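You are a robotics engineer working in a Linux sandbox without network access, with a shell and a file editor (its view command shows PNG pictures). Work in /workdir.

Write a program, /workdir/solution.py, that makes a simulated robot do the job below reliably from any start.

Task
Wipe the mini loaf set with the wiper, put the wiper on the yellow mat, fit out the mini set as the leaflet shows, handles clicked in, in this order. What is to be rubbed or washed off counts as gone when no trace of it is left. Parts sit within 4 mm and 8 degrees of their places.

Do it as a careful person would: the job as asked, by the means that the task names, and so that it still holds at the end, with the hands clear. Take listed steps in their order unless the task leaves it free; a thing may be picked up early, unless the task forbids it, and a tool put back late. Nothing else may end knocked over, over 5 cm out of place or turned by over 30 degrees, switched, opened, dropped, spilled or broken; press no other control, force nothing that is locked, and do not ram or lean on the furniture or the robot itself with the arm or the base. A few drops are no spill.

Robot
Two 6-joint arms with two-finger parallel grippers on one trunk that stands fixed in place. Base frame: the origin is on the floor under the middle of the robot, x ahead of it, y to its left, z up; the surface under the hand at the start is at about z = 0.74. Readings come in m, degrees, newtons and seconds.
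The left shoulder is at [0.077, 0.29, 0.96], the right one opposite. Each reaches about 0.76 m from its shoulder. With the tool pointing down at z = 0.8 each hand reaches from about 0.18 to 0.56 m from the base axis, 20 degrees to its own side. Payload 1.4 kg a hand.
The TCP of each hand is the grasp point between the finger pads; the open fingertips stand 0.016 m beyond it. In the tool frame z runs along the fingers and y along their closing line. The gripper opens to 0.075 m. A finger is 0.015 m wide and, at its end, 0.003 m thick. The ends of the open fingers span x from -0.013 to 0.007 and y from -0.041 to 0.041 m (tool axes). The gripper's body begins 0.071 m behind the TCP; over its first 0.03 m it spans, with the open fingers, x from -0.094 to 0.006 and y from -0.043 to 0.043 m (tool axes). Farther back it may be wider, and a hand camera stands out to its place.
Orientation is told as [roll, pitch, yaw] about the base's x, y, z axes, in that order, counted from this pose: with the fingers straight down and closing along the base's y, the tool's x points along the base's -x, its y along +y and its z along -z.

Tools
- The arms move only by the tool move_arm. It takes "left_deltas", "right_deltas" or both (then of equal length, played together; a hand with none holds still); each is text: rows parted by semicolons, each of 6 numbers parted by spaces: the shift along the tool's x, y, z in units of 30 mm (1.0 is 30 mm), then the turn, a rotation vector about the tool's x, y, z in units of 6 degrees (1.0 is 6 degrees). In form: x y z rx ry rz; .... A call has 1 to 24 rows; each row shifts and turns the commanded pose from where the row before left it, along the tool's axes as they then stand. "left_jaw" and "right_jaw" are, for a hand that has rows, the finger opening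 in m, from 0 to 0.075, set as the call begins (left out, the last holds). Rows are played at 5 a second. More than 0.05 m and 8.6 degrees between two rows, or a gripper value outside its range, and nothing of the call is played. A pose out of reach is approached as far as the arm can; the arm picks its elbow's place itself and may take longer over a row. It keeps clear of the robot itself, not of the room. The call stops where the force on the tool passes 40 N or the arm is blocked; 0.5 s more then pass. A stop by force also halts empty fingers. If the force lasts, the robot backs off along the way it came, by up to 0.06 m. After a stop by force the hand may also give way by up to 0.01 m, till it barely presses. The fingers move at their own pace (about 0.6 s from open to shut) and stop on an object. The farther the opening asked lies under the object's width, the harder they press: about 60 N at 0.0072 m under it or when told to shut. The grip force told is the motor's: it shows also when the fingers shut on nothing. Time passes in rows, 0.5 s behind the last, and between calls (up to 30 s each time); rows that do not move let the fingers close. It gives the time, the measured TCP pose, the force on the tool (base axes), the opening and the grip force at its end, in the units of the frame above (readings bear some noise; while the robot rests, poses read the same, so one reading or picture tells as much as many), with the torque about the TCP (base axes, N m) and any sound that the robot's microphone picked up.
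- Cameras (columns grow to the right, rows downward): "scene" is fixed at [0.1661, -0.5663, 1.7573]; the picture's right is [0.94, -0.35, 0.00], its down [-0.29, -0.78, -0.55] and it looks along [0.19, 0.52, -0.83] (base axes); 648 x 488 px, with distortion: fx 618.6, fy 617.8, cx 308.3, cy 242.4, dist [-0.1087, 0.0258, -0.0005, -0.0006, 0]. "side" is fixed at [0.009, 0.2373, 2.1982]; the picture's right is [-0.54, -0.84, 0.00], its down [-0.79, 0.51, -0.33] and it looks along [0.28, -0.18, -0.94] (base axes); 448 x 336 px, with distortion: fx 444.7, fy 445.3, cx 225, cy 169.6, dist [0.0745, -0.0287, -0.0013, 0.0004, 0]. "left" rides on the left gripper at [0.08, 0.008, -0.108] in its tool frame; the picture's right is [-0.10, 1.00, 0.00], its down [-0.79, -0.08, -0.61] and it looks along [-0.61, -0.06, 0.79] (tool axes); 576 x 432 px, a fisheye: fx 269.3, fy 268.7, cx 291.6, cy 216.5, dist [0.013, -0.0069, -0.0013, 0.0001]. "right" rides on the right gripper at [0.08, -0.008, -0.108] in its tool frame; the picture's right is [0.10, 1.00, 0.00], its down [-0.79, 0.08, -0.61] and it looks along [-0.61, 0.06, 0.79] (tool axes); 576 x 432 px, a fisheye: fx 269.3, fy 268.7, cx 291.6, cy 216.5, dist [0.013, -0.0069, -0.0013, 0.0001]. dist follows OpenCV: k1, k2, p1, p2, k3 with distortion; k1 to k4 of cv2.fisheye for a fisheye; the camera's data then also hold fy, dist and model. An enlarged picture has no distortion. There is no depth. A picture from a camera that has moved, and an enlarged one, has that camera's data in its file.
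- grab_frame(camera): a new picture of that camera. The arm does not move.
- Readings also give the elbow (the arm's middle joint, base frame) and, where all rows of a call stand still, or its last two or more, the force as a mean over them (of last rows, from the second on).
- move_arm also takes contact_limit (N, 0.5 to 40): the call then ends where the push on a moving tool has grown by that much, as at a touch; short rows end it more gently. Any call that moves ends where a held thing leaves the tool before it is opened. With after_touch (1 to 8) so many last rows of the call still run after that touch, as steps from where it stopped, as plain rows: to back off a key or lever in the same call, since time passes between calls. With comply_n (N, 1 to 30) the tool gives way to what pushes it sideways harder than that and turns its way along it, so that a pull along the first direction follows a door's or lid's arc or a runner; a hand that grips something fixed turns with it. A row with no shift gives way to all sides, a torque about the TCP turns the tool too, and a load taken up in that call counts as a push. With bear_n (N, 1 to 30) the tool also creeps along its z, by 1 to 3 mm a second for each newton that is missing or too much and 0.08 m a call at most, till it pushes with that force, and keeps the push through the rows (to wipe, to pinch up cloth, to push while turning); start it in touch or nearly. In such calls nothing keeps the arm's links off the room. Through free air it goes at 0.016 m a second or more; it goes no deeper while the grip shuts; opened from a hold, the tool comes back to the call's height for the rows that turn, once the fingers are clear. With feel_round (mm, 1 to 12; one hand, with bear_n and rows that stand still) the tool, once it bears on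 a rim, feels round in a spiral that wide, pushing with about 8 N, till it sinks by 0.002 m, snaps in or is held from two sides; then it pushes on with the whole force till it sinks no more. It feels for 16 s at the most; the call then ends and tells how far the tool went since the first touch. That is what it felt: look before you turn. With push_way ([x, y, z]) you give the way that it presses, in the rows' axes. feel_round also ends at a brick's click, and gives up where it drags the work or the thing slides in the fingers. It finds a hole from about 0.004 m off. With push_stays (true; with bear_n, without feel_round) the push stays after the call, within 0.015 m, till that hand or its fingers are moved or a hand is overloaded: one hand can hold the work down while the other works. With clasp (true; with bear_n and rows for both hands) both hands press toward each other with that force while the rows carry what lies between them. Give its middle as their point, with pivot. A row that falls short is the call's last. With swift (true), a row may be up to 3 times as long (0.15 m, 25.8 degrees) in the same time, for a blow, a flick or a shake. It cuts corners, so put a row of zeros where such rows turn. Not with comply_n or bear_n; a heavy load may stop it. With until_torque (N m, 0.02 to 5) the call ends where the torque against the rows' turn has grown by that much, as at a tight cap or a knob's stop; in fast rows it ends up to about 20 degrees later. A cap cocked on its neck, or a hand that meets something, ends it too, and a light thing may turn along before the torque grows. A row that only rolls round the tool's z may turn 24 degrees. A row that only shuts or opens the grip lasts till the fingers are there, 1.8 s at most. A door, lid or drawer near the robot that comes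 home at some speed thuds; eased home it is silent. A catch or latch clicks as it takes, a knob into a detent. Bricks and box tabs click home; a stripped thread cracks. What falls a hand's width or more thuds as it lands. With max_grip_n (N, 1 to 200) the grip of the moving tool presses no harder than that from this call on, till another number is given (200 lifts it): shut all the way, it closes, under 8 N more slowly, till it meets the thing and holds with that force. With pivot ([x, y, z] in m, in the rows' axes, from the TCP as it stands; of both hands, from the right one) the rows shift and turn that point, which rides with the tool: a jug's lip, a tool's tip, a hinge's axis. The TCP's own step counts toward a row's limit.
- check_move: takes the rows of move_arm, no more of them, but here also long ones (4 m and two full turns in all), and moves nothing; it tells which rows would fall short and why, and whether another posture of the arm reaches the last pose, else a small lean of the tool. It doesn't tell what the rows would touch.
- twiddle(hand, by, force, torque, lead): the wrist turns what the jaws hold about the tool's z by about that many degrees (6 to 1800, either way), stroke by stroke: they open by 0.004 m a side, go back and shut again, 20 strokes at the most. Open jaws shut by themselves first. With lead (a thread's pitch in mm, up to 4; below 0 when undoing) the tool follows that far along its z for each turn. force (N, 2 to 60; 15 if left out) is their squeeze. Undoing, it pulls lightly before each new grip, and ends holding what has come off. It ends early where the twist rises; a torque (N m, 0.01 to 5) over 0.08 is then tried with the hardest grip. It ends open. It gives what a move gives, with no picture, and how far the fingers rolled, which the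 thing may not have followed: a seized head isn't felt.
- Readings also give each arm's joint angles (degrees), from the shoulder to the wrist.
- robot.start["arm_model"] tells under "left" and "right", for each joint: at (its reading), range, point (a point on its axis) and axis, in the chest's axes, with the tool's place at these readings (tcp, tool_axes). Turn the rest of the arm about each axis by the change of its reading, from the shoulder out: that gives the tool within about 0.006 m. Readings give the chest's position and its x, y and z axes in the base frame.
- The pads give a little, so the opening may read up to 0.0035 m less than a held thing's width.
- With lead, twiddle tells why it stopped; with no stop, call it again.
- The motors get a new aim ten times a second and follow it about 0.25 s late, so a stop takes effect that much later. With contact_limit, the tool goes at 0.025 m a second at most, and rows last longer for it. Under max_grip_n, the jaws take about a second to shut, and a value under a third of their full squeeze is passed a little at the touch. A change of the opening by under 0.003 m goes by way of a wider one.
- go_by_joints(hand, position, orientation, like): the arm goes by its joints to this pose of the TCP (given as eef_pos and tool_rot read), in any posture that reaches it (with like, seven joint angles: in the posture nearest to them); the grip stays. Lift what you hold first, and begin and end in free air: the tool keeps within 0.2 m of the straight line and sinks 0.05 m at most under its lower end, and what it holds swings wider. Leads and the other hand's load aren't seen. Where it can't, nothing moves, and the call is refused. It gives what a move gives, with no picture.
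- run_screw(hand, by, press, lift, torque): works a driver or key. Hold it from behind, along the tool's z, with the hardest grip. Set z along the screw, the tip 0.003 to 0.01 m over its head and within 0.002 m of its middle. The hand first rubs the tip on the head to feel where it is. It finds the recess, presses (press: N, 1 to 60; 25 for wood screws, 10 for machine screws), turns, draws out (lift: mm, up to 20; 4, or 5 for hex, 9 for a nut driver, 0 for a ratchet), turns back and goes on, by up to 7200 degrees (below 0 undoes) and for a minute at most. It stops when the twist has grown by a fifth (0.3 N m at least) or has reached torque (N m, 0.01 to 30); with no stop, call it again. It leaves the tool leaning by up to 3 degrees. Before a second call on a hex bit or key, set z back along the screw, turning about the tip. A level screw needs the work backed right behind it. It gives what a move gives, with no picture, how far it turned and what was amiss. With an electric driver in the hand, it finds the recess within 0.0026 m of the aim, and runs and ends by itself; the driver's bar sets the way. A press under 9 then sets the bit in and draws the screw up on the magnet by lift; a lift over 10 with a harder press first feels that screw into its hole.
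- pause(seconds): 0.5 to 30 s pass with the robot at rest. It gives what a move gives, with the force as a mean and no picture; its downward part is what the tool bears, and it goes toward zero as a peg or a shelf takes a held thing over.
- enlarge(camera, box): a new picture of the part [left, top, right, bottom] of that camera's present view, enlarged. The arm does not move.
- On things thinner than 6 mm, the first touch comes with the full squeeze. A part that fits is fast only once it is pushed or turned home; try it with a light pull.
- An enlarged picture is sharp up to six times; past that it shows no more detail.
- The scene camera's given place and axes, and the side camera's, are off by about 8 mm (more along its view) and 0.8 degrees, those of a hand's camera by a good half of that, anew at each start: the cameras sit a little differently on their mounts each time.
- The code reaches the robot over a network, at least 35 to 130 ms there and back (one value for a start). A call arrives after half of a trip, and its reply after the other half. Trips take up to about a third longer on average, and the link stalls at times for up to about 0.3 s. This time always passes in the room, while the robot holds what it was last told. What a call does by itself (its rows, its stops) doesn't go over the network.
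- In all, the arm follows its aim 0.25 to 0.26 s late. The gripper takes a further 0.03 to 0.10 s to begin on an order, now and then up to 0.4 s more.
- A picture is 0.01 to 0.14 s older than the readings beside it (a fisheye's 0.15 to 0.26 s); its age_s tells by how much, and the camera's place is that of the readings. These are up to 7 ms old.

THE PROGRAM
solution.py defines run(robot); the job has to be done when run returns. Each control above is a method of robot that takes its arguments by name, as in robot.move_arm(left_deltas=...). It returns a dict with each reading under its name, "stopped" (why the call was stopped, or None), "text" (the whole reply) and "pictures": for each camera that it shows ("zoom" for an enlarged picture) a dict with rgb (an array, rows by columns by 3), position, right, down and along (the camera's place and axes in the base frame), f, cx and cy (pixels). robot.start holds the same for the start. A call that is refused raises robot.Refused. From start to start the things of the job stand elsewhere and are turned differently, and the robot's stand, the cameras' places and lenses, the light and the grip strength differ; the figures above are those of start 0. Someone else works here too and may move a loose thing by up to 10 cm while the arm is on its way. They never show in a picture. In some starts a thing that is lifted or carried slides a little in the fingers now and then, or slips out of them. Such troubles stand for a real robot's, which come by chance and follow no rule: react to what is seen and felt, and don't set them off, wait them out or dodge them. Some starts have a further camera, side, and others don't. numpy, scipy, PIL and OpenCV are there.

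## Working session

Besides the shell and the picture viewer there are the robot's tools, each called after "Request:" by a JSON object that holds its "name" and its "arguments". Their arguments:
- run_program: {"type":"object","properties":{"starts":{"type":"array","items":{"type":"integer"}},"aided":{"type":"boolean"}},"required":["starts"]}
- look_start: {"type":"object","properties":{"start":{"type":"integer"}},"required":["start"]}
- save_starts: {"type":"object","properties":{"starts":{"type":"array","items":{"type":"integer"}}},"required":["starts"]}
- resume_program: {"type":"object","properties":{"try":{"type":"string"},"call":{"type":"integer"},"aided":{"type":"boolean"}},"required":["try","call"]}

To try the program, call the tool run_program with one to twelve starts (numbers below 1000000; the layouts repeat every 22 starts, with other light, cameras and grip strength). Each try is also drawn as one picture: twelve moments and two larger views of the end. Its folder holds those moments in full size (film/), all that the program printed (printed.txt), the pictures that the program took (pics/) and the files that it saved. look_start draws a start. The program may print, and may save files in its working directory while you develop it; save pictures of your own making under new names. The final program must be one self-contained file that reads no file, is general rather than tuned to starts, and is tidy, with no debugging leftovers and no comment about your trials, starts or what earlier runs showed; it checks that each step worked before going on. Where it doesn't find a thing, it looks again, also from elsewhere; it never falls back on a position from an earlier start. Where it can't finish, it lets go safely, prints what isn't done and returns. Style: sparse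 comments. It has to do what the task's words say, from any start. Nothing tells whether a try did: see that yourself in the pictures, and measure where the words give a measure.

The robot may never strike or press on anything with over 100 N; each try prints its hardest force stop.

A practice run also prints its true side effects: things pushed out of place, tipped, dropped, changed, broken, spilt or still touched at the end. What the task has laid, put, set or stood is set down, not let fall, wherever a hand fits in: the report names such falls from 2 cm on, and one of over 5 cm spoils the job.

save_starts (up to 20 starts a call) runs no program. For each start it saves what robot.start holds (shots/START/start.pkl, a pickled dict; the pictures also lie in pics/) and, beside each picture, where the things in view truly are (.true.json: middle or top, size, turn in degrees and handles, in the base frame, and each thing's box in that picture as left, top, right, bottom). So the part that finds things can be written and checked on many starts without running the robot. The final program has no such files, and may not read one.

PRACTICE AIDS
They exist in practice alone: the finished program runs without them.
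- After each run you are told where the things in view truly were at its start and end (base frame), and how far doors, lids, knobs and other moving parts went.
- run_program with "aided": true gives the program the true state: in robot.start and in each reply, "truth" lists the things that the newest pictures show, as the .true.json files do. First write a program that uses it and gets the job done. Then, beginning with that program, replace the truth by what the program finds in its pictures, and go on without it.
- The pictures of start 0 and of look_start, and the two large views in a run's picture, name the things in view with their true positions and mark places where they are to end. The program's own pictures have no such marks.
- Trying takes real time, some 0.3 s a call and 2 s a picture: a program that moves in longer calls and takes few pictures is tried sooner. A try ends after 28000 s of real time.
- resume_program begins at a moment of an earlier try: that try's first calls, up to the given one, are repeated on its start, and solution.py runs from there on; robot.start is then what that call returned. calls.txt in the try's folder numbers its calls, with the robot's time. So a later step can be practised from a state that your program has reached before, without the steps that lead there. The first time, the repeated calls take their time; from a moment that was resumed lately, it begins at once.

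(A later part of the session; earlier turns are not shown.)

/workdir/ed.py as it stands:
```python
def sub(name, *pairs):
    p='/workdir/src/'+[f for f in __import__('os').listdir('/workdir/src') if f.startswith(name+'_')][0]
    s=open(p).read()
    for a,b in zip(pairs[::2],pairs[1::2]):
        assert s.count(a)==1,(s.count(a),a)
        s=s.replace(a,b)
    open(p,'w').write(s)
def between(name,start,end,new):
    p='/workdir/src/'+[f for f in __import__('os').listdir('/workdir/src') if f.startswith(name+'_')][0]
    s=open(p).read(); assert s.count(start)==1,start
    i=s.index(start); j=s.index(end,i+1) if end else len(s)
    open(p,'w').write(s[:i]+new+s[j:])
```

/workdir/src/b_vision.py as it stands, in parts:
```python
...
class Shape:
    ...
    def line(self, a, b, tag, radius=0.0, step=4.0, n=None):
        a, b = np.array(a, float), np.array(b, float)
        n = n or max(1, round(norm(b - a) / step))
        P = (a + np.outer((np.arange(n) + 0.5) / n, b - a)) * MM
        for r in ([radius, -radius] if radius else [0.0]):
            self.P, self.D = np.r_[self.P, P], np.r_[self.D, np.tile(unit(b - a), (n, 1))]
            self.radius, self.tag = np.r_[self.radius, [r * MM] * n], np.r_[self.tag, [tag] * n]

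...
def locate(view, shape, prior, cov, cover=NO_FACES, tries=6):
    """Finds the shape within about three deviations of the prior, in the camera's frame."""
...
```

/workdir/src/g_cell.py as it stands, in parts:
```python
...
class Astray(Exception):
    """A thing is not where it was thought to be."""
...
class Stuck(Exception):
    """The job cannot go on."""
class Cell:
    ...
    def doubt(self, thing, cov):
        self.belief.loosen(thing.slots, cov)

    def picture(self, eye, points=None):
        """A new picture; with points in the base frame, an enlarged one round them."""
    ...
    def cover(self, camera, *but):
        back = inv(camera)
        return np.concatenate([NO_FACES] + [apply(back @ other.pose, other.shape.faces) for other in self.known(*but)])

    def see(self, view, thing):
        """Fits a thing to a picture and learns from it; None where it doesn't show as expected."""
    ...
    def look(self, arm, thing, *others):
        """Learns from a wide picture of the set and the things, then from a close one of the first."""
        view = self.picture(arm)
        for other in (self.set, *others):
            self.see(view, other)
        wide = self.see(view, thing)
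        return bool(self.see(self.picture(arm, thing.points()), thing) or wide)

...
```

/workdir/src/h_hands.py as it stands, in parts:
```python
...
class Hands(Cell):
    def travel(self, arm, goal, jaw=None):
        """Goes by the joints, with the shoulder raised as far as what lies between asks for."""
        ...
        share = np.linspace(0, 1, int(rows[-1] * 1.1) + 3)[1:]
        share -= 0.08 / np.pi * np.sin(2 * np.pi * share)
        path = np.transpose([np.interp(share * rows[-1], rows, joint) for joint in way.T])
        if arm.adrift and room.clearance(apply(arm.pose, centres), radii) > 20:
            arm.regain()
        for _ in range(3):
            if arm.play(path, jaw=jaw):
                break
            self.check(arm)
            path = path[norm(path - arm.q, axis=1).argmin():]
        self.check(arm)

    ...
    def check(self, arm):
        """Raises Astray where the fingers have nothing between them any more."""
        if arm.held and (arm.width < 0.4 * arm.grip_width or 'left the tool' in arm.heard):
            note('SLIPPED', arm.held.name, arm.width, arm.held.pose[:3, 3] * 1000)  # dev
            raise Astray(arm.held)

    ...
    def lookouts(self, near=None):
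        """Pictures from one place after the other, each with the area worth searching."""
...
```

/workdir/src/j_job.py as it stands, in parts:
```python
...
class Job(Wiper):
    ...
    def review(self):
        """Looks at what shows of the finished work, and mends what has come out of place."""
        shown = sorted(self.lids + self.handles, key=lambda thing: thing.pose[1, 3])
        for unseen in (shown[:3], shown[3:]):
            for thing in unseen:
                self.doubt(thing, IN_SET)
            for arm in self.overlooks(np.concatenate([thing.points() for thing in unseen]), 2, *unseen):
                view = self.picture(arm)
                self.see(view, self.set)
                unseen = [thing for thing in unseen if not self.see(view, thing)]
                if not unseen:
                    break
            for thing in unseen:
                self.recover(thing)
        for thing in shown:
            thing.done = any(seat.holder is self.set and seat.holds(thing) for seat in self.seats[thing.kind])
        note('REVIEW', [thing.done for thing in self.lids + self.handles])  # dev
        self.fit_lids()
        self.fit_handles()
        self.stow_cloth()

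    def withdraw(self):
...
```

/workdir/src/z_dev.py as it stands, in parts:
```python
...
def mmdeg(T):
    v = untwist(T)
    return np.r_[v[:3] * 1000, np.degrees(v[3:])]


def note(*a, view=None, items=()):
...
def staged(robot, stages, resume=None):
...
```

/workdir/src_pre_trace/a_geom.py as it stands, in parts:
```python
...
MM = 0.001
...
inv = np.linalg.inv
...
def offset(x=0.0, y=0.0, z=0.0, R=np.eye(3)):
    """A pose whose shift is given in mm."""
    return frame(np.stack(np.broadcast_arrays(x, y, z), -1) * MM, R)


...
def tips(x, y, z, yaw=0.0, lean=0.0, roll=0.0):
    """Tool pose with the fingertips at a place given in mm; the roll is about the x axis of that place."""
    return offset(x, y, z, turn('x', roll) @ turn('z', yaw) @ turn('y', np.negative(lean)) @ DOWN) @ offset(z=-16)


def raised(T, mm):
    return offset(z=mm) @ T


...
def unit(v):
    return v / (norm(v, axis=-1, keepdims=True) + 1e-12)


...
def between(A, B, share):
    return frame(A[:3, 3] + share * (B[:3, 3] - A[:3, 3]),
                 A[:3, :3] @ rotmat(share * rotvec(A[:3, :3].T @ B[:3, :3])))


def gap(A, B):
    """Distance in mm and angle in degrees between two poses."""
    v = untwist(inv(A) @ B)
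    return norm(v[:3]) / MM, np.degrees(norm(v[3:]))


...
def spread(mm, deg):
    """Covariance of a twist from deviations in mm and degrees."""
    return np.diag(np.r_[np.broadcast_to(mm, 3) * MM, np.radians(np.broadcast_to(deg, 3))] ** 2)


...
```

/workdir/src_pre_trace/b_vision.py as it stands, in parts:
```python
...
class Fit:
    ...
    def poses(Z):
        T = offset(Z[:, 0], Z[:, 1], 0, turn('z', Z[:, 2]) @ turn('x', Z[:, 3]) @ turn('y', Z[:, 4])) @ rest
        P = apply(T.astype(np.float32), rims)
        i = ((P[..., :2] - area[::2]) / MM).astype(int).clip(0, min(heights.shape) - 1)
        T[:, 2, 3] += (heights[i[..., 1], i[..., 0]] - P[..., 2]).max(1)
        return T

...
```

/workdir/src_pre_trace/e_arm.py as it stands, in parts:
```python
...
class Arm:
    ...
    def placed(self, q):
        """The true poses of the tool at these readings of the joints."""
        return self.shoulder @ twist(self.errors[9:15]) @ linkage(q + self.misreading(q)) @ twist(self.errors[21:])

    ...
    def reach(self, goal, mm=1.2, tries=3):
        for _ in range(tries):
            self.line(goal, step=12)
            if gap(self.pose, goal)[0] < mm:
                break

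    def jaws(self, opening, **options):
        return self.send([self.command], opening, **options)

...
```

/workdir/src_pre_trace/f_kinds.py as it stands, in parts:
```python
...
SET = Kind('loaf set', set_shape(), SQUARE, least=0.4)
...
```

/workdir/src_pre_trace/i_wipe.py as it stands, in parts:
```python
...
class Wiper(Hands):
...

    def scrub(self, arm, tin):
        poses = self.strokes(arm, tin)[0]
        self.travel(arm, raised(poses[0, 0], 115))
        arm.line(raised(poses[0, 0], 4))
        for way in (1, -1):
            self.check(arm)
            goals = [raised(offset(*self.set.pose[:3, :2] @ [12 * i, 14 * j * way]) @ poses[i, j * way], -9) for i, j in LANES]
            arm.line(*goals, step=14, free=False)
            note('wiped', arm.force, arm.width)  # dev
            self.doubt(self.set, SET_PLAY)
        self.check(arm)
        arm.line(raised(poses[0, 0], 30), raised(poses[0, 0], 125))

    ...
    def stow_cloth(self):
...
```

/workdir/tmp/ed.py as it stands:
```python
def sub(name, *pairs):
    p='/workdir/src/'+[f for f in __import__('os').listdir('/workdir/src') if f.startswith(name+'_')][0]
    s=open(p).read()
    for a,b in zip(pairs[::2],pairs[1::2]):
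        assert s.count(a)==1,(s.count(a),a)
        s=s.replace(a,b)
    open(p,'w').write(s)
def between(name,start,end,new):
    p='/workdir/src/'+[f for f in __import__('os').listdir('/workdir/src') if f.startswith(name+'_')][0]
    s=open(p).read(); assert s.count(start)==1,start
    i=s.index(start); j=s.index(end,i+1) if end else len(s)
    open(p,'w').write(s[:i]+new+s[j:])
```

View /workdir/runs/023_start48/film.png

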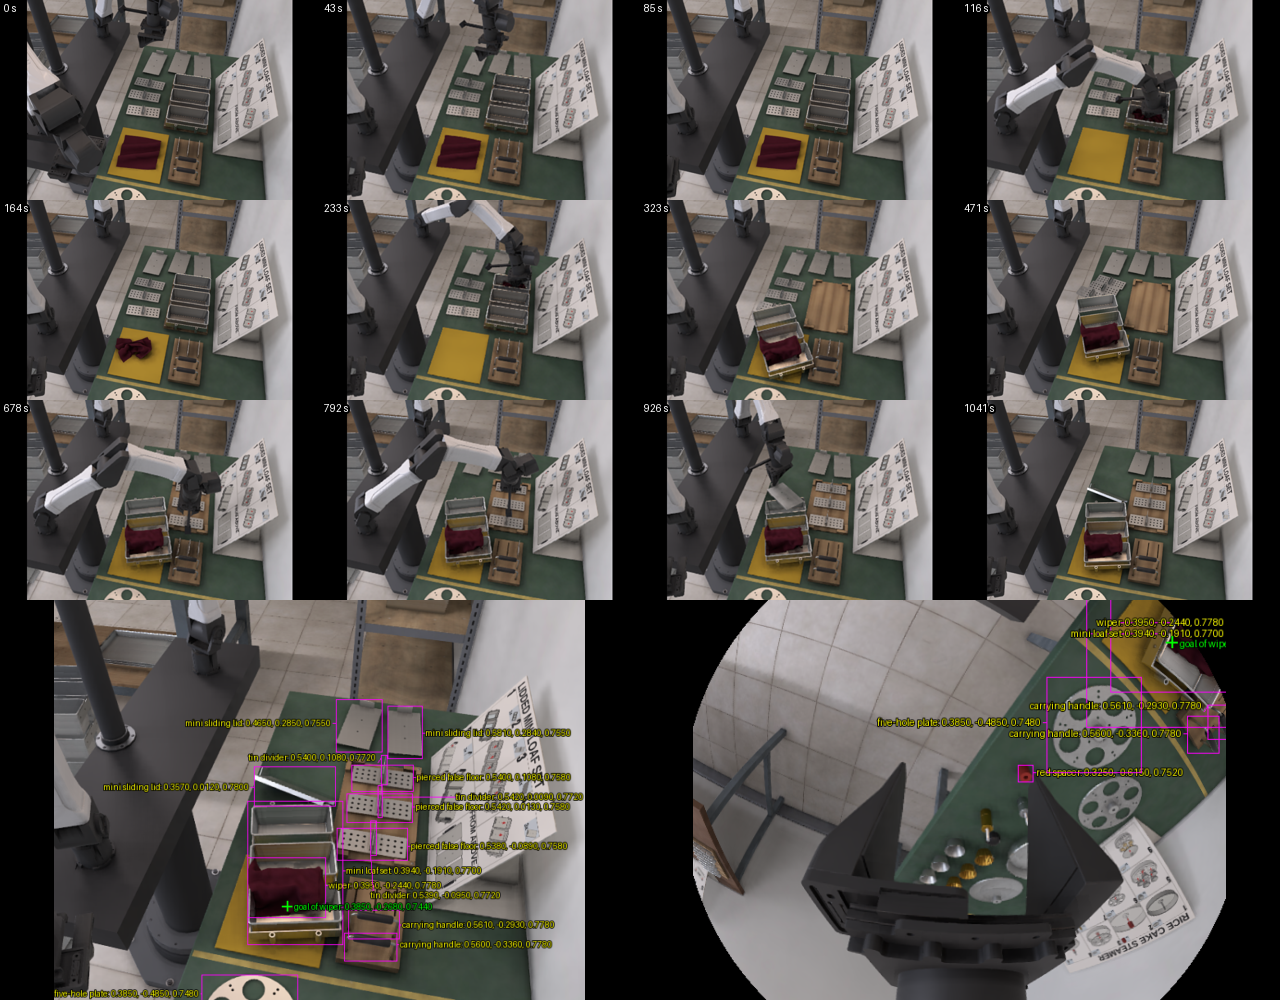

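```bash
cd /workdir; sed -n 1,58p src/c_shapes.py; cat src/d_belief.py | sed -n 1,90p; ls w | tr '\n' ' '
```

```text
# ---------------------------------------------------------------- shapes (mm, z from the table or the thing's foot)

PITCH = 98.0
RIM_X, RIM_Y, RIM_Z, BEAD = 80.2, 37.3, 55.9, 2.3
TIN_X, TIN_Y, TIN_Z = 71.0, 28.0, 7.5
SOCKET_X, SOCKET_Y, SOCKET_Z, BAR_Z = 40.0, 151.9, 46.7, 60.6


def set_shape():
    s = Shape()
    bead = [(BEAD * np.cos(a), RIM_Z + BEAD * np.sin(a)) for a in np.radians(np.arange(-60, 300, 60))]
    for y in (-PITCH, 0, PITCH):
        for out, z in bead[:5]:
            for k in (-1, 1):
                s.line((7 - RIM_X, y + k * (RIM_Y + out), z), (RIM_X - 7, y + k * (RIM_Y + out), z), 'rim', n=14)
                s.line((k * (RIM_X + out), y - RIM_Y + 7, z), (k * (RIM_X + out), y + RIM_Y - 7, z), 'rim', n=9)
        rings = [oblong(-RIM_X - out, RIM_X + out, y - RIM_Y - out, y + RIM_Y + out, z) for out, z in bead]
        for i in range(3):
            s.band(rings[i], rings[i + 3])
        bottom = oblong(-TIN_X, TIN_X, y - TIN_Y, y + TIN_Y, TIN_Z)
        s.band(bottom, rings[5])
        s.face(*bottom)
        for k in (-1, 1):
            s.solid(-RIM_X, RIM_X, 0, k * 3.5, 0, 51, offset(0, y + k * TIN_Y, TIN_Z, turn('x', -k * 8)))
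            s.solid(0, k * 3.5, -RIM_Y, RIM_Y, 0, 51, offset(k * TIN_X, y, TIN_Z, turn('y', k * 8)))
    s.solid(-96, 90, -157, 157, 0, TIN_Z)
    s.solid(-96, -80, -157, 157, 0, 22)
    # the leaflet leans back from just behind the set
    s.solid(0, 350, -215, 215, -30, 0, offset(96, 0, 0, turn('y', -52)))
    for k in (-1, 1):
        for x, y, z in ((80.3, 147, SOCKET_Z), (77.8, 144.5, SOCKET_Z), (80.3, 147, 22)):
            s.line((k * x, -147, z), (k * x, 147, z), 'strap', n=36)
            s.line((-78, k * y, z), (78, k * y, z), 'strap', n=20)
        s.solid(-80.3, 80.3, k * 140, k * 147, 0, SOCKET_Z)
        for x in (-SOCKET_X, SOCKET_X):
            y = k * SOCKET_Y
            s.ring((x, y, SOCKET_Z), 5.1, 'socket', 12)
            s.ring((x, y, SOCKET_Z), 3.0, 'socket', 8)
            s.line((x, y, SOCKET_Z - 22), (x, y, SOCKET_Z - 2), 'socket', 5.1, n=4)
            s.line((np.sign(x) * 80.3, k * 147, 22), (np.sign(x) * 80.3, k * 147, SOCKET_Z), 'strap', n=5)
            s.box(x - 3.5, x + 3.5, k * 147, k * 155.5, 20, SOCKET_Z)
    s.band(oblong(-80.3, 80.3, -147, 147, 22), oblong(-80.3, 80.3, -147, 147, SOCKET_Z))
    return s


def floor_shape():
    s = Shape()
    for k in (-1, 1):
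        s.line((-67, k * 26.9, 6), (67, k * 26.9, 6), 'edge', n=26)
        s.line((k * 70, -24, 6), (k * 70, 24, 6), 'edge', n=12)
        for x in (18, 32, 46, 60):
            for y in (-14, 0, 14):
                s.ring((k * x, y, 6), 2.55, 'hole', 6)
        s.line((k * 4.5, -20, 23.8), (k * 4.5, 20, 23.8), 'cheek', n=10)
        for y in (-20, 20):
            s.line((k * 4.5, y, 6), (k * 4.5, y, 23.8), 'cheek', n=4)


# ---------------------------------------------------------------- what is known

class Belief:
    """One Gaussian over the errors of the arms, the cameras and the things."""

    def __init__(self):
        self.cov, self.parts = np.zeros((0, 0)), []

    def renew(self, part, cov):
        if part not in self.parts:
            part.slots = np.arange(len(cov)) + len(self.cov)
            self.cov = np.pad(self.cov, (0, len(cov)))
            self.parts.append(part)
        self.cov[part.slots], self.cov[:, part.slots] = 0, 0
        self.loosen(part.slots, cov)

    def loosen(self, slots, cov, keep=1.0):
        self.cov[slots] *= keep
        self.cov[:, slots] *= keep
        self.cov[np.ix_(slots, slots)] += cov

    def slope(self, predict, parts):
        H, back = np.zeros((6, len(self.cov))), inv(predict())
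        for part in parts:
            for slot, step in zip(part.slots, 1e-6 * np.eye(len(part.slots))):
                part.nudge(step)
                H[:, slot] = untwist(back @ predict()) / 1e-6
                part.nudge(-step)
        return H

    def measure(self, predict, parts, noise, fitter):
        """Gives the expected pose and its covariance to fitter and takes up the fit that it returns."""
        prior, H = predict(), self.slope(predict, parts)
        link = self.cov @ H.T
        S = H @ link + 1e-14 * np.eye(6)
        fit = fitter(prior, S + noise)
        if fit:
            weigh = inv(S + noise)
            goal = prior @ twist(S @ weigh @ untwist(inv(prior) @ fit.T))
            for _ in range(3):
                step = link @ np.linalg.solve(S, untwist(inv(predict()) @ goal))
                for part in self.parts:
                    part.nudge(step[part.slots])
            gain = link @ weigh
            self.cov -= gain @ (S + noise - fit.cov) @ gain.T
        return fit


class Thing:
    """A rigid thing. Its place is in the frame of what holds it (an arm, another thing or the base); None when lost."""

    def __init__(self, kind):
        self.kind, self.name, self.shape = kind, kind.name, kind.shape
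        self.place = self.holder = None
        self.done = self.traced = self.clicked = False

    @property
    def pose(self):
        return self.place if self.holder is None else self.holder.pose @ self.place

    @property
    def slotted(self):
        return self.kind is DIVIDER and self.holder is not None and tilt_of(self.place) < 15

    @property
    def stance(self):
        """Its pose, less the lean that a slot allows."""
        return upright(self.pose @ offset(z=9)) @ offset(z=-9) if self.slotted else self.pose

    def points(self):
        return apply(self.pose, self.shape.P)

    def nudge(self, step):
        if self.place is not None:
            self.place = self.place @ twist(step)


class FixedCamera:
    def __init__(self, name, picture, belief):
        self.name, self.lens = name, View(picture)
        self.camera = self.lens.told
        belief.renew(self, spread([6, 6, 12], 0.6))

    def nudge(self, step):
        self.camera = self.camera @ twist(step)

    def faces(self):
        return NO_FACES
a.png b.png ba.pkl c1.py c2.py c3.py c4.py c5.py c6.py c7.py c8.py cal.py cal2.py cases.py cen.py common.py d1.py e1.py e2.py e3.py e4.py e5.py e6.py f1.py f2.py f3.py f4.py f5.py fcam.pkl fcam2.pkl fcam3.pkl h1.py h2.py h3.py h4.py k1.py k2.py k3.py k4.py kp.py kp2.py land.py m0.png m1.png mv.py mv2.py mv3.py o1.txt o2.txt p1.py par.pkl r1.py r2.py r3.py s1.py s2.py s3.py s4.py s5.py sab.py sablog.py slips.py st1.py stain.py stain2.py surveyfit.pkl t1.py t2.py t3.py t35.py t4.py t40.py t5.py t6.py t7.py 
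```

```bash
cd /workdir; sed -n 84,128p runs/023_start48/calls.txt | cut -c1-150
```

```text
84 267.2 s move_arm
85 272.6 s move_arm
86 278.0 s move_arm
87 280.8 s move_arm
88 283.4 s move_arm
89 287.9 s move_arm
90 289.7 s move_arm
91 291.3 s move_arm
92 293.1 s move_arm
93 298.7 s move_arm
94 301.5 s move_arm
95 302.6 s pause
96 302.6 s grab_frame
97 307.6 s move_arm
98 308.7 s pause
99 308.8 s grab_frame
100 310.1 s enlarge
101 313.8 s move_arm
102 314.9 s pause
103 315.0 s grab_frame
104 316.2 s enlarge
105 322.9 s move_arm
106 327.3 s move_arm
107 328.4 s pause
108 328.5 s grab_frame
109 329.4 s enlarge
110 336.2 s move_arm
111 341.7 s move_arm
112 343.0 s move_arm
113 344.1 s pause
114 344.2 s grab_frame
115 346.0 s enlarge
116 351.2 s move_arm
117 352.3 s pause
118 352.4 s grab_frame
119 356.1 s move_arm
120 357.1 s pause
121 357.2 s grab_frame
122 382.5 s grab_frame
123 383.8 s enlarge
124 387.0 s move_arm
125 388.1 s pause
126 388.2 s grab_frame
127 389.7 s enlarge
128 392.5 s move_arm
```

```bash
cd /workdir; python3 -c "
from PIL import Image
a=Image.open('runs/023_start48/film/06_323s.png'); b=Image.open('runs/023_start48/film/07_471s.png'); print(a.size)
w,h=a.size
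box=(int(w*.3),int(h*.25),int(w*.8),int(h*.95))
A=a.crop(box).resize(((box[2]-box[0])*2,(box[3]-box[1])*2),Image.BICUBIC); B=b.crop(box).resize(A.size,Image.BICUBIC)
M=Image.new('RGB',(A.width*2,A.height)); M.paste(A,(0,0)); M.paste(B,(A.width,0)); M.save('tmp/m.png'); print(M.size)"
```

```text
(640, 400)
(1280, 560)
```

View /workdir/tmp/m.png

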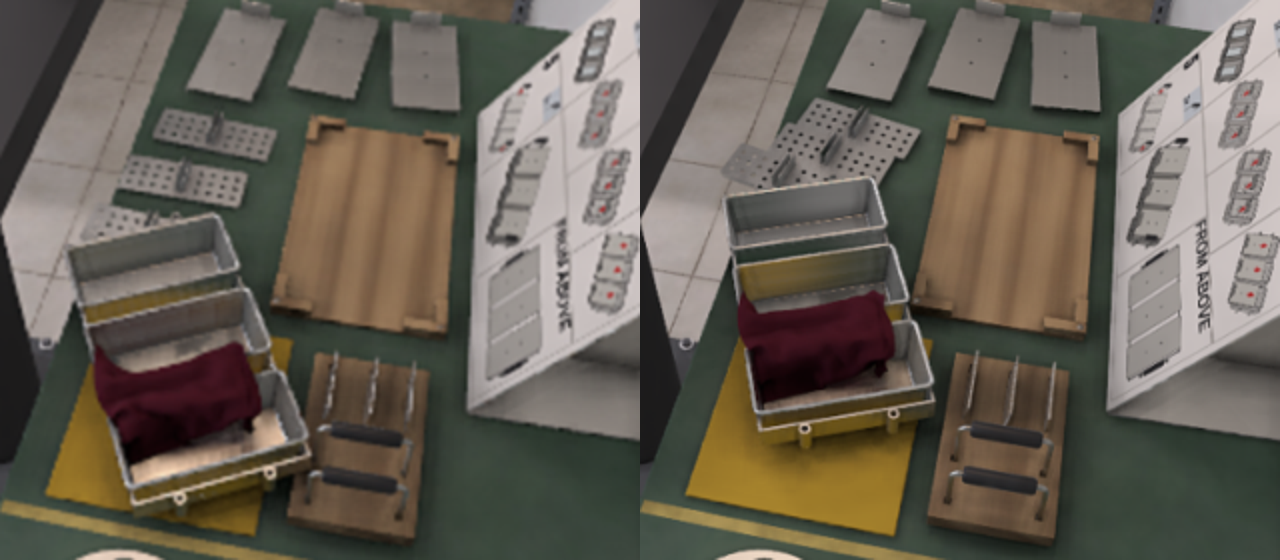

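```bash
cd /workdir; sed -n 40,84p runs/023_start48/calls.txt | awk '{printf "%s:%s(%.1f)%s  ", $1,$2,$2-p,substr($4,1,4); p=$2} END{print ""}'; echo; sed -n 40,90p runs/023_start49/calls.txt | awk '{printf "%s:%s(%.1f)%s  ", $1,$2,$2-p,substr($4,1,4); p=$2} END{print ""}'; head -3 runs/023_start48/calls.txt; ls runs/02[4-7]*
```

```text
40:107.8(107.8)move  41:110.0(2.2)move  42:115.5(5.5)move  43:120.9(5.4)move  44:126.2(5.3)move  45:128.8(2.6)move  46:134.4(5.6)move  47:139.8(5.4)move  48:145.2(5.4)move  49:147.4(2.2)move  50:150.0(2.6)move  51:154.1(4.1)move  52:156.2(2.1)move  53:157.8(1.6)move  54:159.6(1.8)move  55:163.0(3.4)move  56:164.1(1.1)paus  57:164.2(0.1)grab  58:169.9(5.7)move  59:172.7(2.8)move  60:173.8(1.1)paus  61:173.9(0.1)grab  62:175.6(1.7)move  63:176.8(1.2)move  64:183.0(6.2)move  65:185.8(2.8)move  66:193.2(7.4)move  67:194.0(0.8)move  68:196.2(2.2)move  69:201.7(5.5)move  70:207.1(5.4)move  71:212.5(5.4)move  72:214.8(2.3)move  73:220.2(5.4)move  74:225.6(5.4)move  75:231.0(5.4)move  76:233.2(2.2)move  77:235.8(2.6)move  78:240.6(4.8)move  79:242.8(2.2)move  80:248.2(5.4)move  81:253.6(5.4)move  82:259.0(5.4)move  83:261.8(2.8)move  84:267.2(5.4)move  

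40:108.7(108.7)move  41:114.2(5.5)move  42:119.7(5.5)move  43:125.1(5.4)move  44:127.3(2.2)move  45:132.8(5.5)move  46:138.3(5.5)move  47:143.8(5.5)move  48:146.1(2.3)move  49:148.8(2.7)move  50:152.5(3.7)move  51:154.4(1.9)move  52:156.0(1.6)move  53:157.9(1.9)move  54:161.4(3.5)move  55:162.5(1.1)paus  56:162.7(0.2)grab  57:168.4(5.7)move  58:171.1(2.7)move  59:172.3(1.2)paus  60:172.4(0.1)grab  61:174.3(1.9)move  62:175.6(1.3)move  63:181.8(6.2)move  64:184.3(2.5)move  65:191.6(7.3)move  66:193.9(2.3)move  67:199.6(5.7)move  68:205.0(5.4)move  69:210.4(5.4)move  70:212.7(2.3)move  71:218.2(5.5)move  72:223.8(5.6)move  73:229.3(5.5)move  74:231.6(2.3)move  75:234.3(2.7)move  76:239.0(4.7)move  77:241.3(2.3)move  78:246.8(5.5)move  79:252.2(5.4)move  80:257.8(5.6)move  81:260.7(2.9)move  82:266.3(5.6)move  83:271.8(5.5)move  84:277.2(5.4)move  85:280.2(3.0)move  86:282.8(2.6)move  87:287.4(4.6)move  88:289.2(1.8)move  89:290.8(1.6)move  90:292.7(1.9)move  
1 0.8 s go_by_joints
2 4.8 s move_arm
3 5.6 s go_by_joints
runs/024_start48:
calls.txt
film
film.png
pics
printed.txt
solution.py

runs/025_start48:
calls.txt
film
film.png
pics
printed.txt
solution.py

runs/026_start48:
calls.txt
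film
film.png
pics
printed.txt
solution.py

runs/027_start53:
calls.txt
ck26.pkl
ck39.pkl
ck71.pkl
ck92.pkl
ck93.pkl
film
film.png
log.txt
moves.pkl
pics
printed.txt
solution.py
v006_1.jpg
v007_2.jpg
v008_3.jpg
v009_4.jpg
v010_5.jpg
v011_6.jpg
v012_7.jpg
v013_8.jpg
v016_10.jpg
v016_11.jpg
v016_12.jpg
v016_13.jpg
v016_14.jpg
v016_15.jpg
v016_9.jpg
v019_16.jpg
v019_17.jpg
v019_18.jpg
v019_19.jpg
v023_20.jpg
v023_21.jpg
v023_22.jpg
v023_23.jpg
v023_24.jpg
v023_25.jpg
v023_26.jpg
v023_27.jpg
v026_28.jpg
v026_29.jpg
v026_30.jpg
v026_31.jpg
v026_32.jpg
v026_33.jpg
v026_34.jpg
v032_35.jpg
v032_36.jpg
v032_37.jpg
v033_38.jpg
v039_39.jpg
v044_40.jpg
v044_41.jpg
v045_42.jpg
v049_43.jpg
v049_44.jpg
v060_45.jpg
v060_46.jpg
v061_47.jpg
v065_48.jpg
v065_49.jpg
v065_50.jpg
v066_51.jpg
v071_52.jpg
v076_53.jpg
v076_54.jpg
v077_55.jpg
v081_56.jpg
v081_57.jpg
v091_58.jpg
v091_59.jpg
v092_60.jpg

runs/027_start54:
calls.txt
ck26.pkl
ck37.pkl
ck74.pkl
ck95.pkl
ck96.pkl
film
film.png
log.txt
moves.pkl
pics
printed.txt
solution.py
v006_1.jpg
v007_2.jpg
v008_3.jpg
v009_4.jpg
v010_5.jpg
v011_6.jpg
v012_7.jpg
v013_8.jpg
v016_10.jpg
v016_11.jpg
v016_12.jpg
v016_13.jpg
v016_14.jpg
v016_15.jpg
v016_9.jpg
v019_16.jpg
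v019_17.jpg
v019_18.jpg
v019_19.jpg
v023_20.jpg
v023_21.jpg
v023_22.jpg
v023_23.jpg
v023_24.jpg
v023_25.jpg
v023_26.jpg
v023_27.jpg
v026_28.jpg
v026_29.jpg
v026_30.jpg
v026_31.jpg
v026_32.jpg
v026_33.jpg
v026_34.jpg
v029_35.jpg
v029_36.jpg
v029_37.jpg
v030_38.jpg
v037_39.jpg
v042_40.jpg
v042_41.jpg
v043_42.jpg
v047_43.jpg
v047_44.jpg
v054_45.jpg
v054_46.jpg
v064_47.jpg
v064_48.jpg
v065_49.jpg
v068_50.jpg
v068_51.jpg
v068_52.jpg
v069_53.jpg
v074_54.jpg
v079_55.jpg
v079_56.jpg
v080_57.jpg
v084_58.jpg
v084_59.jpg
v094_60.jpg
v094_61.jpg
v095_62.jpg
```

```bash
cd /workdir; cat > w/r4.py <<'EOF'


def heave(job):
    arm = job.left
    for y, xs in ((-37.3, 0), (98 - 37.3, -30)):
        pose = job.set.pose @ tips(xs, y, 44, 0, 20)
        job.travel(arm, raised(pose, 60), 0.018)
        job.look(arm, job.set)
        pose = job.set.pose @ tips(xs, y, 44, 0, 20)
        arm.reach(raised(pose, 20), 2)
        arm.reach(pose, 2)
        arm.jaws(0)
        note('width', arm.width)
        for z in (6, 12, 20, 30, 45, 30, 12, 0, -5):
            arm.line(raised(pose, z), step=8, free=False)
            note('HEAVE', z, (arm.pose - raised(pose, z))[:3, 3] * 1000, arm.force, arm.width)
            for eye in (arm, job.fixed[0]):
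                view = job.picture(eye)
                fit = locate(view, SET.shape, inv(eye.camera) @ job.set.pose, spread(2, 0.7), job.cover(eye.camera, job.set))
                note('   fit', eye.name, '%.2f n %d off %.1f' % (fit.score, fit.count, fit.off), mmdeg(inv(job.set.pose) @ eye.camera @ fit.T), view=view)
        arm.jaws(0.018)
        arm.line(raised(pose, 70))
        job.doubt(job.set, spread(3, 1))
        job.look(arm, job.set)


def run(robot):
    staged(robot, ['survey', heave, 'withdraw'])
EOF
./mk w/r4.py; sed -n 95,200p src/b_vision.py
```

```text
2297 solution.py
        if self.grad is None:
            soft = cv2.GaussianBlur(np.log(self.rgb.astype(np.float32) + 0.3 * self.rgb.mean()), (0, 0), 0.8)
            self.grad = np.dstack([cv2.Sobel(soft, -1, 1, 0) / 8, cv2.Sobel(soft, -1, 0, 1) / 8])
        return self.grad

    @staticmethod
    def strength(gx, gy, nx, ny):
        across = norm(gx * nx + gy * ny, axis=-1)
        return np.maximum(across - 0.8 * norm(gy * nx - gx * ny, axis=-1), 0)

    def edge_maps(self):
        """Per edge direction and per tolerance, how surely an edge passes each pixel."""
        if self.maps is None:
            g = self.gradients()
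            u, v = np.meshgrid(np.arange(self.w, dtype=np.float32), np.arange(self.h, dtype=np.float32))
            self.maps = {r: np.zeros((self.BINS, self.h, self.w), np.float32) for r in (1, 2, 4)}
            for b in range(self.BINS):
                nx, ny = float(np.cos(b * np.pi / self.BINS)), float(np.sin(b * np.pi / self.BINS))
                s = self.strength(g[..., :3], g[..., 3:], nx, ny)
                crest = np.all([s >= cv2.remap(s, u + k * nx, v + k * ny, cv2.INTER_LINEAR) for k in (-1, 1)], 0)
                s = crest * s * s / (s * s + self.FAINT ** 2)
                for r in self.maps:
                    disc = cv2.getStructuringElement(cv2.MORPH_ELLIPSE, (2 * r + 1, 2 * r + 1))
                    m = cv2.GaussianBlur(cv2.dilate(s, disc), (0, 0), 0.6 * r)
                    self.maps[r][b, 1:-1, 1:-1] = (m - 0.5 * cv2.blur(m, (31, 31)))[1:-1, 1:-1]
        return self.maps

    def profiles(self, uv, n, reach):
        """Edge strength along the normals n, in half-pixel steps."""
        d = np.arange(-2 * reach, 2 * reach + 1) / 2
        at = (uv[:, None] + d[:, None] * n[:, None]).astype(np.float32)
        g = self.gradients()
        gx, gy = (cv2.remap(np.ascontiguousarray(part), at[..., 0], at[..., 1], cv2.INTER_CUBIC)
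                  for part in (g[..., :3], g[..., 3:]))
        return d, self.strength(gx, gy, n[:, 0, None, None], n[:, 1, None, None])


class View(Picture):
    """A picture with its lens, and the faces in the camera's frame that hide parts of it."""

    def __init__(self, picture):
        super().__init__(picture['rgb'])
        axes = np.stack([picture['right'], picture['down'], picture['along']], 1)
        self.told = frame(picture['position'], Rotation.from_matrix(axes).as_matrix())
        self.c, self.cover, self.fisheye = picture, NO_FACES, picture.get('model') == 'fisheye'

    def project(self, P):
        c, (x, y, z) = self.c, np.moveaxis(P, -1, 0)
        k = c.get('dist', np.zeros(5))
        if self.fisheye:
            r = np.hypot(x, y) + 1e-12
            t = np.arctan2(r, z)
            g = t * (1 + k[0] * t ** 2 + k[1] * t ** 4 + k[2] * t ** 6 + k[3] * t ** 8) / r
            x, y = x * g, y * g
        else:
            x, y = (np.clip(v / np.maximum(z, 1e-4), -4, 4) for v in (x, y))
            r = np.minimum(x * x + y * y, 1.0)
            g = 1 + k[0] * r + k[1] * r ** 2 + k[4] * r ** 3
            x, y = (x * g + 2 * k[2] * x * y + k[3] * (r + 2 * x * x),
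                    y * g + k[2] * (r + 2 * y * y) + 2 * k[3] * x * y)
        return np.stack([c['cx'] + c['f'] * x, c['cy'] + c.get('fy', c['f']) * y], -1) - 0.5

    def in_sight(self, P, margin=4):
        u, v = np.moveaxis(self.project(P), -1, 0)
        ok = (u > margin) & (u < self.w - 1 - margin) & (v > margin) & (v < self.h - 1 - margin)
        return ok & (P[..., 2] > (0.5 if self.fisheye else 0.2) * norm(P, axis=-1))

    def colours(self, P):
        """The colours at a grid of points in the camera's frame, and where the picture has them."""
        uv = self.project(P).astype(np.float32)
        return cv2.remap(self.rgb, uv, None, cv2.INTER_LINEAR, borderMode=cv2.BORDER_REPLICATE), self.in_sight(P, 1)

    def samples(self, shape, T, cover=None):
        """Pixels, normals and their change with a twist of the shape at T in the camera's frame."""
        P, D = shape.outline(T)
        uv = self.project(P)
        t = self.project(P + 1e-4 * D) - uv
        moves = np.stack([np.broadcast_to(a, P.shape) for a in T[:3, :3].T]
                         + [np.cross(a, P - T[:3, 3]) for a in T[:3, :3].T], 1)
        J = (self.project(P[:, None] + 1e-5 * moves) - uv[:, None]) / 1e-5
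        seen = self.in_sight(P) & (norm(np.cross(D, unit(P)), axis=1) > 0.25)
        if cover is not None:
            seen[seen] = ~hidden(P[seen], np.r_[apply(T, shape.faces), self.cover, cover])
        return uv, unit(t[:, ::-1] * [1, -1]), J, seen


class Fit:
    """A shape's pose in a camera's frame, with its covariance and the share of edges that were met."""

    def __init__(self, T, cov, met=np.zeros(0), tags=np.zeros(0, str), off=0.0):
        self.T, self.cov, self.count, self.off = T, cov, len(met), off
        self.score = met.mean() if len(met) else 0.0
        self.tab = met[tags == 'tab'].mean() if (tags == 'tab').sum() > 7 else self.score


def edge_offsets(view, uv, n, reach):
    """Offsets of the edge crests along each normal, and how sure each is."""
    d, s = view.profiles(uv, n, reach)
    a, b, c = s[:, :-2], s[:, 1:-1], s[:, 2:]
    crest = (b > a) & (b >= c)
    at = d[1:-1] + 0.25 * (a - c) / np.minimum(a - 2 * b + c, -1e-9) * crest
    return at, crest * b * b / (b * b + EDGE ** 2)


def refine(view, shape, T, prior, cov, cover=NO_FACES, widths=(2.0, 1.4, 1.0, 0.7, 0.7)):
    """Draws the shape's edges onto the picture's."""
```

Request:
{"name": "run_program", "arguments": {"starts": [48]}}

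```text
start 48: the program ran to its end; ended at 222 s after 133 calls; force stops 0; side effects: none; picture: runs/030_start48/film.png
truly, at the start (base frame, m): wiper middle [0.384, -0.266, 0.751]; mini loaf set middle [0.54, 0.01, 0.772], turned -90.0 degrees; yellow mat top [0.385, -0.268, 0.744], turned -90.0 degrees; pierced false floor middle [0.343, 0.106, 0.752], turned -95.0 degrees; tin divider middle [0.522, -0.224, 0.764], turned -90.0 degrees; mini sliding lid middle [0.342, 0.256, 0.755], turned 174.0 degrees; pierced false floor middle [0.336, 0.023, 0.752], turned -91.0 degrees; tin divider middle [0.56, -0.224, 0.764], turned -90.0 degrees; mini sliding lid middle [0.465, 0.285, 0.755], turned 174.0 degrees; pierced false floor middle [0.352, -0.066, 0.752], turned -87.0 degrees; tin divider middle [0.598, -0.224, 0.764], turned -90.0 degrees; mini sliding lid middle [0.581, 0.284, 0.755], turned -176.0 degrees; carrying handle middle [0.56, -0.294, 0.778], turned -90.0 degrees; carrying handle middle [0.56, -0.336, 0.778], turned -90.0 degrees; five-hole plate middle [0.385, -0.485, 0.748], turned -65.0 degrees; red spacer middle [0.325, -0.615, 0.752], turned 180.0 degrees
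truly, at the end (base frame, m): wiper middle [0.384, -0.266, 0.751]; mini loaf set middle [0.534, 0.016, 0.782], turned -90.0 degrees; yellow mat top [0.385, -0.268, 0.744], turned -90.0 degrees; pierced false floor middle [0.343, 0.106, 0.752], turned -95.0 degrees; tin divider middle [0.522, -0.224, 0.764], turned -90.0 degrees; mini sliding lid middle [0.342, 0.256, 0.755], turned 174.0 degrees; pierced false floor middle [0.336, 0.023, 0.752], turned -91.0 degrees; tin divider middle [0.56, -0.224, 0.764], turned -90.0 degrees; mini sliding lid middle [0.465, 0.285, 0.755], turned 174.0 degrees; pierced false floor middle [0.352, -0.066, 0.752], turned -87.0 degrees; tin divider middle [0.598, -0.224, 0.764], turned -90.0 degrees; mini sliding lid middle [0.581, 0.284, 0.755], turned -176.0 degrees; carrying handle middle [0.56, -0.294, 0.778], turned -90.0 degrees; carrying handle middle [0.56, -0.336, 0.778], turned -90.0 degrees; red spacer middle [0.325, -0.615, 0.752], turned 180.0 degrees; five-hole plate middle [0.385, -0.485, 0.748], turned -65.0 degrees
END withdraw
```

```bash
cd /workdir; W=150 ./lg 30 48 width | head -70
```

```text
42 103s width 0.0062
43 104s HEAVE 6 [-8.25  7.37 -0.93] [-2.1  0.3 -0.5] 0.006
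45 105s    fit left 0.41 n 486 off 5.2 [ 2.62  3.89  5.91 -2.28  0.23  1.1 ] [v045_39]
46 105s    fit scene 0.35 n 739 off 1.2 [-0.61 -2.   -0.47  0.19  0.04 -0.39] [v046_40]
47 109s HEAVE 12 [-8.88  7.76 -4.34] [ 6.2 -6.8 -0.8] 0.006
49 110s    fit left 0.40 n 495 off 5.0 [ 2.52  3.6   4.42 -2.32  0.95  1.16] [v049_41]
50 110s    fit scene 0.36 n 739 off 1.2 [-1.2  -0.71  1.12  0.5   0.01 -0.35] [v050_42]
51 114s HEAVE 20 [-11.35   8.98 -10.14] [-2.4  2.1 -2.4] 0.0059
53 116s    fit left 0.40 n 500 off 6.2 [ 0.48  4.75  6.32 -3.02  1.01  1.01] [v053_43]
54 116s    fit scene 0.35 n 743 off 1.3 [-1.47  0.15  1.37 -0.43 -0.12 -0.33] [v054_44]
55 120s HEAVE 30 [-13.09   7.8  -15.07] [-0.9  1.7 -3.3] 0.0059
57 121s    fit left 0.29 n 496 off 3.8 [ 3.59  1.85  3.25 -1.08 -0.48  1.59] [v057_45]
58 121s    fit scene 0.36 n 736 off 3.6 [-2.24  1.97  1.73 -1.88 -0.09 -1.11] [v058_46]
59 126s HEAVE 45 [-14.93   8.58 -23.64] [ 0.1  1.  -4.7] 0.0059
61 127s    fit left 0.29 n 513 off 4.2 [2.96 0.48 2.49 0.8  1.27 2.16] [v061_47]
62 127s    fit scene 0.30 n 746 off 2.3 [-2.48 -0.41  0.57  0.13 -0.04 -1.31] [v062_48]
63 131s HEAVE 30 [-13.44   7.08 -13.41] [ 3.2 -3.2 -3.8] 0.0059
65 132s    fit left 0.29 n 525 off 4.2 [ 3.63 -2.42  0.36  0.4   0.57  2.41] [v065_49]
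66 132s    fit scene 0.33 n 747 off 1.1 [-0.69 -1.51 -0.94  0.39  0.11 -0.19] [v066_50]
67 136s HEAVE 12 [-11.6    7.39  -7.43] [-4.   1.5 -0.9] 0.006
69 138s    fit left 0.51 n 480 off 6.7 [-0.83  1.92  7.63 -3.8  -0.24  0.09] [v069_51]
70 138s    fit scene 0.35 n 743 off 1.5 [-1.4  -2.2  -0.67  0.32 -0.13 -0.27] [v070_52]
71 142s HEAVE 0 [-10.75   6.84   2.56] [-1.9 -0.9  2.4] 0.0061
73 143s    fit left 0.49 n 487 off 5.0 [ 0.33  2.74  4.88 -2.86 -0.22  0.34] [v073_53]
74 143s    fit scene 0.52 n 732 off 4.9 [-2.45  4.13  5.8  -2.1  -0.24 -0.46] [v074_54]
75 147s HEAVE -5 [-11.16   6.86  -1.69] [ 4.8 -5.8  2.5] 0.0065
77 148s    fit left 0.50 n 478 off 2.6 [ 0.9   2.93  1.06 -1.39 -0.32  0.06] [v077_55]
78 148s    fit scene 0.55 n 743 off 1.7 [-1.95  0.69  2.4  -0.45 -0.13 -0.18] [v078_56]
82 154s see left w loaf set s 0.54 t 0.54 n 671 off 0.5 [-1.1  0.5  0.7 -0.1 -0.1 -0.1] [v082_57]
82 154s see left w loaf set s 0.54 t 0.54 n 670 off 0.1 [-0.  0.  0. -0. -0. -0.] [v082_58]
83 154s see left z loaf set s 0.52 t 0.52 n 558 off 0.9 [ 0.1 -0.   0.2 -0.  -0.1 -0.1] [v083_59]
83 154s travel left lifts [0] [497.96  72.7  859.69]
86 160s see left w loaf set s 0.55 t 0.55 n 679 off 2.5 [-0.7  1.7 -1.4  0.   0.2  0.1] [v086_60]
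86 160s see left w loaf set s 0.55 t 0.55 n 678 off 1.2 [-0.   0.5 -0.5 -0.   0.1  0.1] [v086_61]
87 160s see left z loaf set s 0.59 t 0.59 n 613 off 1.1 [ 0.2  0.3 -0.1 -0.1 -0.   0. ] [v087_62]
91 167s width 0.0066
92 168s HEAVE 6 [-0.61  3.02 -3.67] [-2.7 -0.7 -0.8] 0.0061
94 169s    fit left 0.52 n 535 off 2.2 [ 1.   -0.02  2.16 -1.27  0.11  0.15] [v094_63]
95 169s    fit scene 0.64 n 739 off 1.8 [-0.87  0.07  2.61 -0.83 -0.1  -0.11] [v095_64]
96 172s HEAVE 12 [-0.82  3.54 -7.5 ] [-0.6  0.6 -3.5] 0.0059
98 173s    fit left 0.51 n 530 off 4.6 [ 0.39 -0.66  5.38 -2.62  0.19  0.01] [v098_65]
99 173s    fit scene 0.63 n 736 off 3.3 [-1.27  1.79  4.06 -1.6   0.12 -0.26] [v099_66]
100 177s HEAVE 20 [ -0.8    3.93 -12.94] [ 2.9  0.1 -4.6] 0.0059
102 178s    fit left 0.50 n 542 off 5.4 [ 1.64 -3.27  7.   -2.6   0.13  0.05] [v102_67]
103 178s    fit scene 0.63 n 732 off 4.1 [-1.5   2.82  5.31 -1.81  0.06 -0.4 ] [v103_68]
104 182s HEAVE 30 [ -6.44   5.32 -14.21] [ 1.9 -0.6 -3.5] 0.0059
106 183s    fit left 0.35 n 587 off 4.5 [-0.05  7.04  3.72  0.46  1.33  0.61] [v106_69]
107 183s    fit scene 0.57 n 732 off 7.1 [-6.58  6.67  8.74 -1.85  0.12 -0.98] [v107_70]
108 187s HEAVE 45 [-11.6    7.23 -17.16] [-2.1  1.1 -5.6] 0.0059
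110 188s    fit left 0.29 n 593 off 3.8 [ 0.46 -2.62  4.19 -0.47  1.8   0.79] [v110_71]
111 188s    fit scene 0.39 n 739 off 5.2 [-8.96  3.63  3.19 -0.35 -0.53 -0.32] [v111_72]
112 191s HEAVE 30 [-11.2    8.46 -11.73] [-2.8  1.4 -2.3] 0.0059
114 192s    fit left 0.30 n 608 off 3.4 [-1.62  4.9   0.06  0.06  1.3   0.87] [v114_73]
115 192s    fit scene 0.39 n 744 off 4.9 [-8.84  2.14  1.69 -0.39 -0.93 -0.17] [v115_74]
116 196s HEAVE 12 [-4.59  7.21 -1.12] [-4.1  0.1  1.5] 0.006
118 198s    fit left 0.52 n 536 off 4.4 [-1.33  2.29  8.02 -0.58 -0.14  0.44] [v118_75]
119 198s    fit scene 0.61 n 740 off 5.7 [-4.61  5.49  8.71 -0.52 -0.46  0.02] [v119_76]
120 201s HEAVE 0 [-4.36  6.81  9.46] [ 0.  -0.9  8.1] 0.006
122 202s    fit left 0.52 n 558 off 4.5 [-2.16  4.75  7.3  -0.33  0.11  0.31] [v122_77]
123 202s    fit scene 0.61 n 740 off 5.3 [-4.54  4.84  7.96 -0.33 -0.52  0.01] [v123_78]
124 206s HEAVE -5 [-4.3   6.9  14.14] [-0.2 -0.7  9.6] 0.006
126 207s    fit left 0.52 n 538 off 4.3 [-1.97  4.75  6.82 -0.37  0.08  0.27] [v126_79]
127 207s    fit scene 0.61 n 740 off 5.3 [-4.44  4.86  8.   -0.32 -0.53  0.01] [v127_80]
131 214s see left w loaf set s 0.55 t 0.55 n 661 off 3.8 [-5.4  4.6  9.6  0.   0.2  0.1] [v131_81]
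131 214s see left w loaf set s 0.55 t 0.55 n 660 off 0.5 [-0.2  0.1  0.3  0.   0.   0. ] [v131_82]
132 214s see left z loaf set s 0.57 t 0.57 n 593 off 0.8 [-0.1  0.2  0.2 -0.1 -0.  -0. ] [v132_83]
132 214s CHECKPOINT <function heave at 0x7fe599e1f420>
132 214s travel left lifts [0] [160. 525. 980.]
133 222s CHECKPOINT withdraw
```

```bash
cd /workdir; grep -h "loaf set s" runs/029_start*/log.txt runs/022_start*/log.txt | awk '{k=$3" "$4" "$5; n[k]++; s[k]+=$9; if(!(k in m)||$9<m[k])m[k]=$9} END{for(k in n) print k,n[k],s[k]/n[k],m[k]}' | sort; grep "NOSEE scene . loaf" runs/029_start*/log.txt | cut -c1-130 | head
```

```text
NOSEE left w 40 0.44175 0.04
NOSEE left z 5 0.364 0.33
NOSEE right w 177 0.214463 0.04
NOSEE right z 13 0.366923 0.17
see left w 1080 0.573278 0.40
see left z 19 0.509474 0.42
see right w 669 0.565456 0.40
see right z 71 0.502394 0.40
see scene z 181 0.62884 0.40
```

```bash
cd /workdir; cat > tmp/e.py <<'EOF'
from ed import *
sub('i', """        self.check(arm)
        arm.line(raised(poses[0, 0], 30), raised(poses[0, 0], 125))
""", """        self.draw_out(arm, poses[0, 0])
""", """    def scrub(self, arm, tin):
""", '''    def tug(self, arm, goal, mm):
        """Moves step by step; False where the soft arm is held back by so many mm."""
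        start, steps = arm.placed(arm.meant), int(gap(arm.placed(arm.meant), goal)[0] / 14) + 1
        for i in range(steps):
            self.check(arm)
            aim = between(start, goal, (i + 1) / steps)
            arm.line(aim, free=False)
            note('tug', (aim - arm.pose)[:3, 3] * 1000)  # dev
            if (aim - arm.pose)[:3, 3] @ unit((goal - start)[:3, 3]) > mm * MM:
                return False
        return True

    def draw_out(self, arm, middle):
        """Lifts the cloth from a tin. One that has caught would take the set along, so it is pulled free sideways."""
        arm.line(raised(middle, 8), free=False)
        for x, y in ((0, 120), (0, -120), (-120, 0), (0, 0)):
            if self.tug(arm, raised(middle, 125), 9):
                return
            low = raised(middle, np.clip((arm.pose - middle)[2, 3] / MM - 6, 5, 62))
            arm.line(low, free=False)
            self.tug(arm, offset(x, y, 0.1) @ low, 22)
            arm.line(low, free=False)
        raise Astray(self.cloth)

    def scrub(self, arm, tin):
''', """            self.stow_cloth()
            dirty =""", """            if not any(self.see(view, self.set) for view, _ in self.lookouts(self.set.pose[:3, 3])):
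                raise Stuck('the loaf set has left its place')
            self.stow_cloth()
            dirty =""")
EOF
./py tmp/e.py; grep -n "^def " -A6 src/a_geom.py | sed -n 1,140p | grep -A6 -E "def (between|gap|offset|raised|unit|tips|backed)"
```

```text
38:def offset(x=0.0, y=0.0, z=0.0, R=np.eye(3)):
39-    """A pose whose shift is given in mm."""
40-    return frame(np.stack(np.broadcast_arrays(x, y, z), -1) * MM, R)
41-
42-
43:def grid(*ranges):
44-    """All combinations of the values, one array for each range."""
--
57:def tips(x, y, z, yaw=0.0, lean=0.0, roll=0.0):
58-    """Tool pose with the fingertips at a place given in mm; the roll is about the x axis of that place."""
59-    return offset(x, y, z, turn('x', roll) @ turn('z', yaw) @ turn('y', np.negative(lean)) @ DOWN) @ offset(z=-16)
60-
61-
62:def raised(T, mm):
63-    return offset(z=mm) @ T
64-
65-
66:def backed(T, mm):
67-    """A tool pose drawn up within the plane between its fingers."""
68-    closing = T[..., :3, 1]
69-    return frame(unit([0, 0, 1] - closing * closing[..., 2:]) * mm * MM) @ T
70-
71-
72:def apply(T, P):
--
93:def unit(v):
94-    return v / (norm(v, axis=-1, keepdims=True) + 1e-12)
95-
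96-
97:def twist(v):
98-    return frame(v[:3], rotmat(v[3:]))
99-
--
105:def between(A, B, share):
106-    return frame(A[:3, 3] + share * (B[:3, 3] - A[:3, 3]),
107-                 A[:3, :3] @ rotmat(share * rotvec(A[:3, :3].T @ B[:3, :3])))
108-
109-
110:def gap(A, B):
111-    """Distance in mm and angle in degrees between two poses."""
112-    v = untwist(inv(A) @ B)
113-    return norm(v[:3]) / MM, np.degrees(norm(v[3:]))
114-
115-
116:def adjoint(T):
```

```bash
cd /workdir; cat > tmp/e.py <<'EOF'
from ed import *
between('i', "    def tug(self", "    def scrub(self, arm, tin):", '''    def tug(self, arm, goal, mm):
        """Moves step by step; False where the soft arm is held back by so many mm."""
        start = arm.placed(arm.meant)
        for share in np.linspace(0, 1, int(gap(start, goal)[0] / 14) + 2)[1:]:
            self.check(arm)
            aim = between(start, goal, share)
            arm.line(aim, free=False)
            note('tug', (aim - arm.pose)[:3, 3] * 1000)  # dev
            if (aim - arm.pose)[:3, 3] @ unit((goal - start)[:3, 3]) > mm * MM:
                return False
        return True

    def draw_out(self, arm, middle):
        """Lifts the cloth from a tin. One that has caught would take the set along, so it is pulled free sideways."""
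        pulls = [offset(y=120), offset(y=-120), offset(x=-120)]
        arm.line(raised(middle, 8), free=False)
        while not self.tug(arm, raised(middle, 125), 9):
            if not pulls:
                raise Astray(self.cloth)
            low = raised(middle, np.clip((arm.pose - middle)[2, 3] / MM - 6, 5, 62))
            arm.line(low, free=False)
            self.tug(arm, pulls.pop(0) @ low, 22)
            arm.line(low, free=False)

''')
EOF
./py tmp/e.py; cat > w/r5.py <<'EOF'


def run(robot):
    staged(robot, ['survey', 'wipe', 'withdraw'])
EOF
./mk w/r5.py
```

```text
2298 solution.py
```

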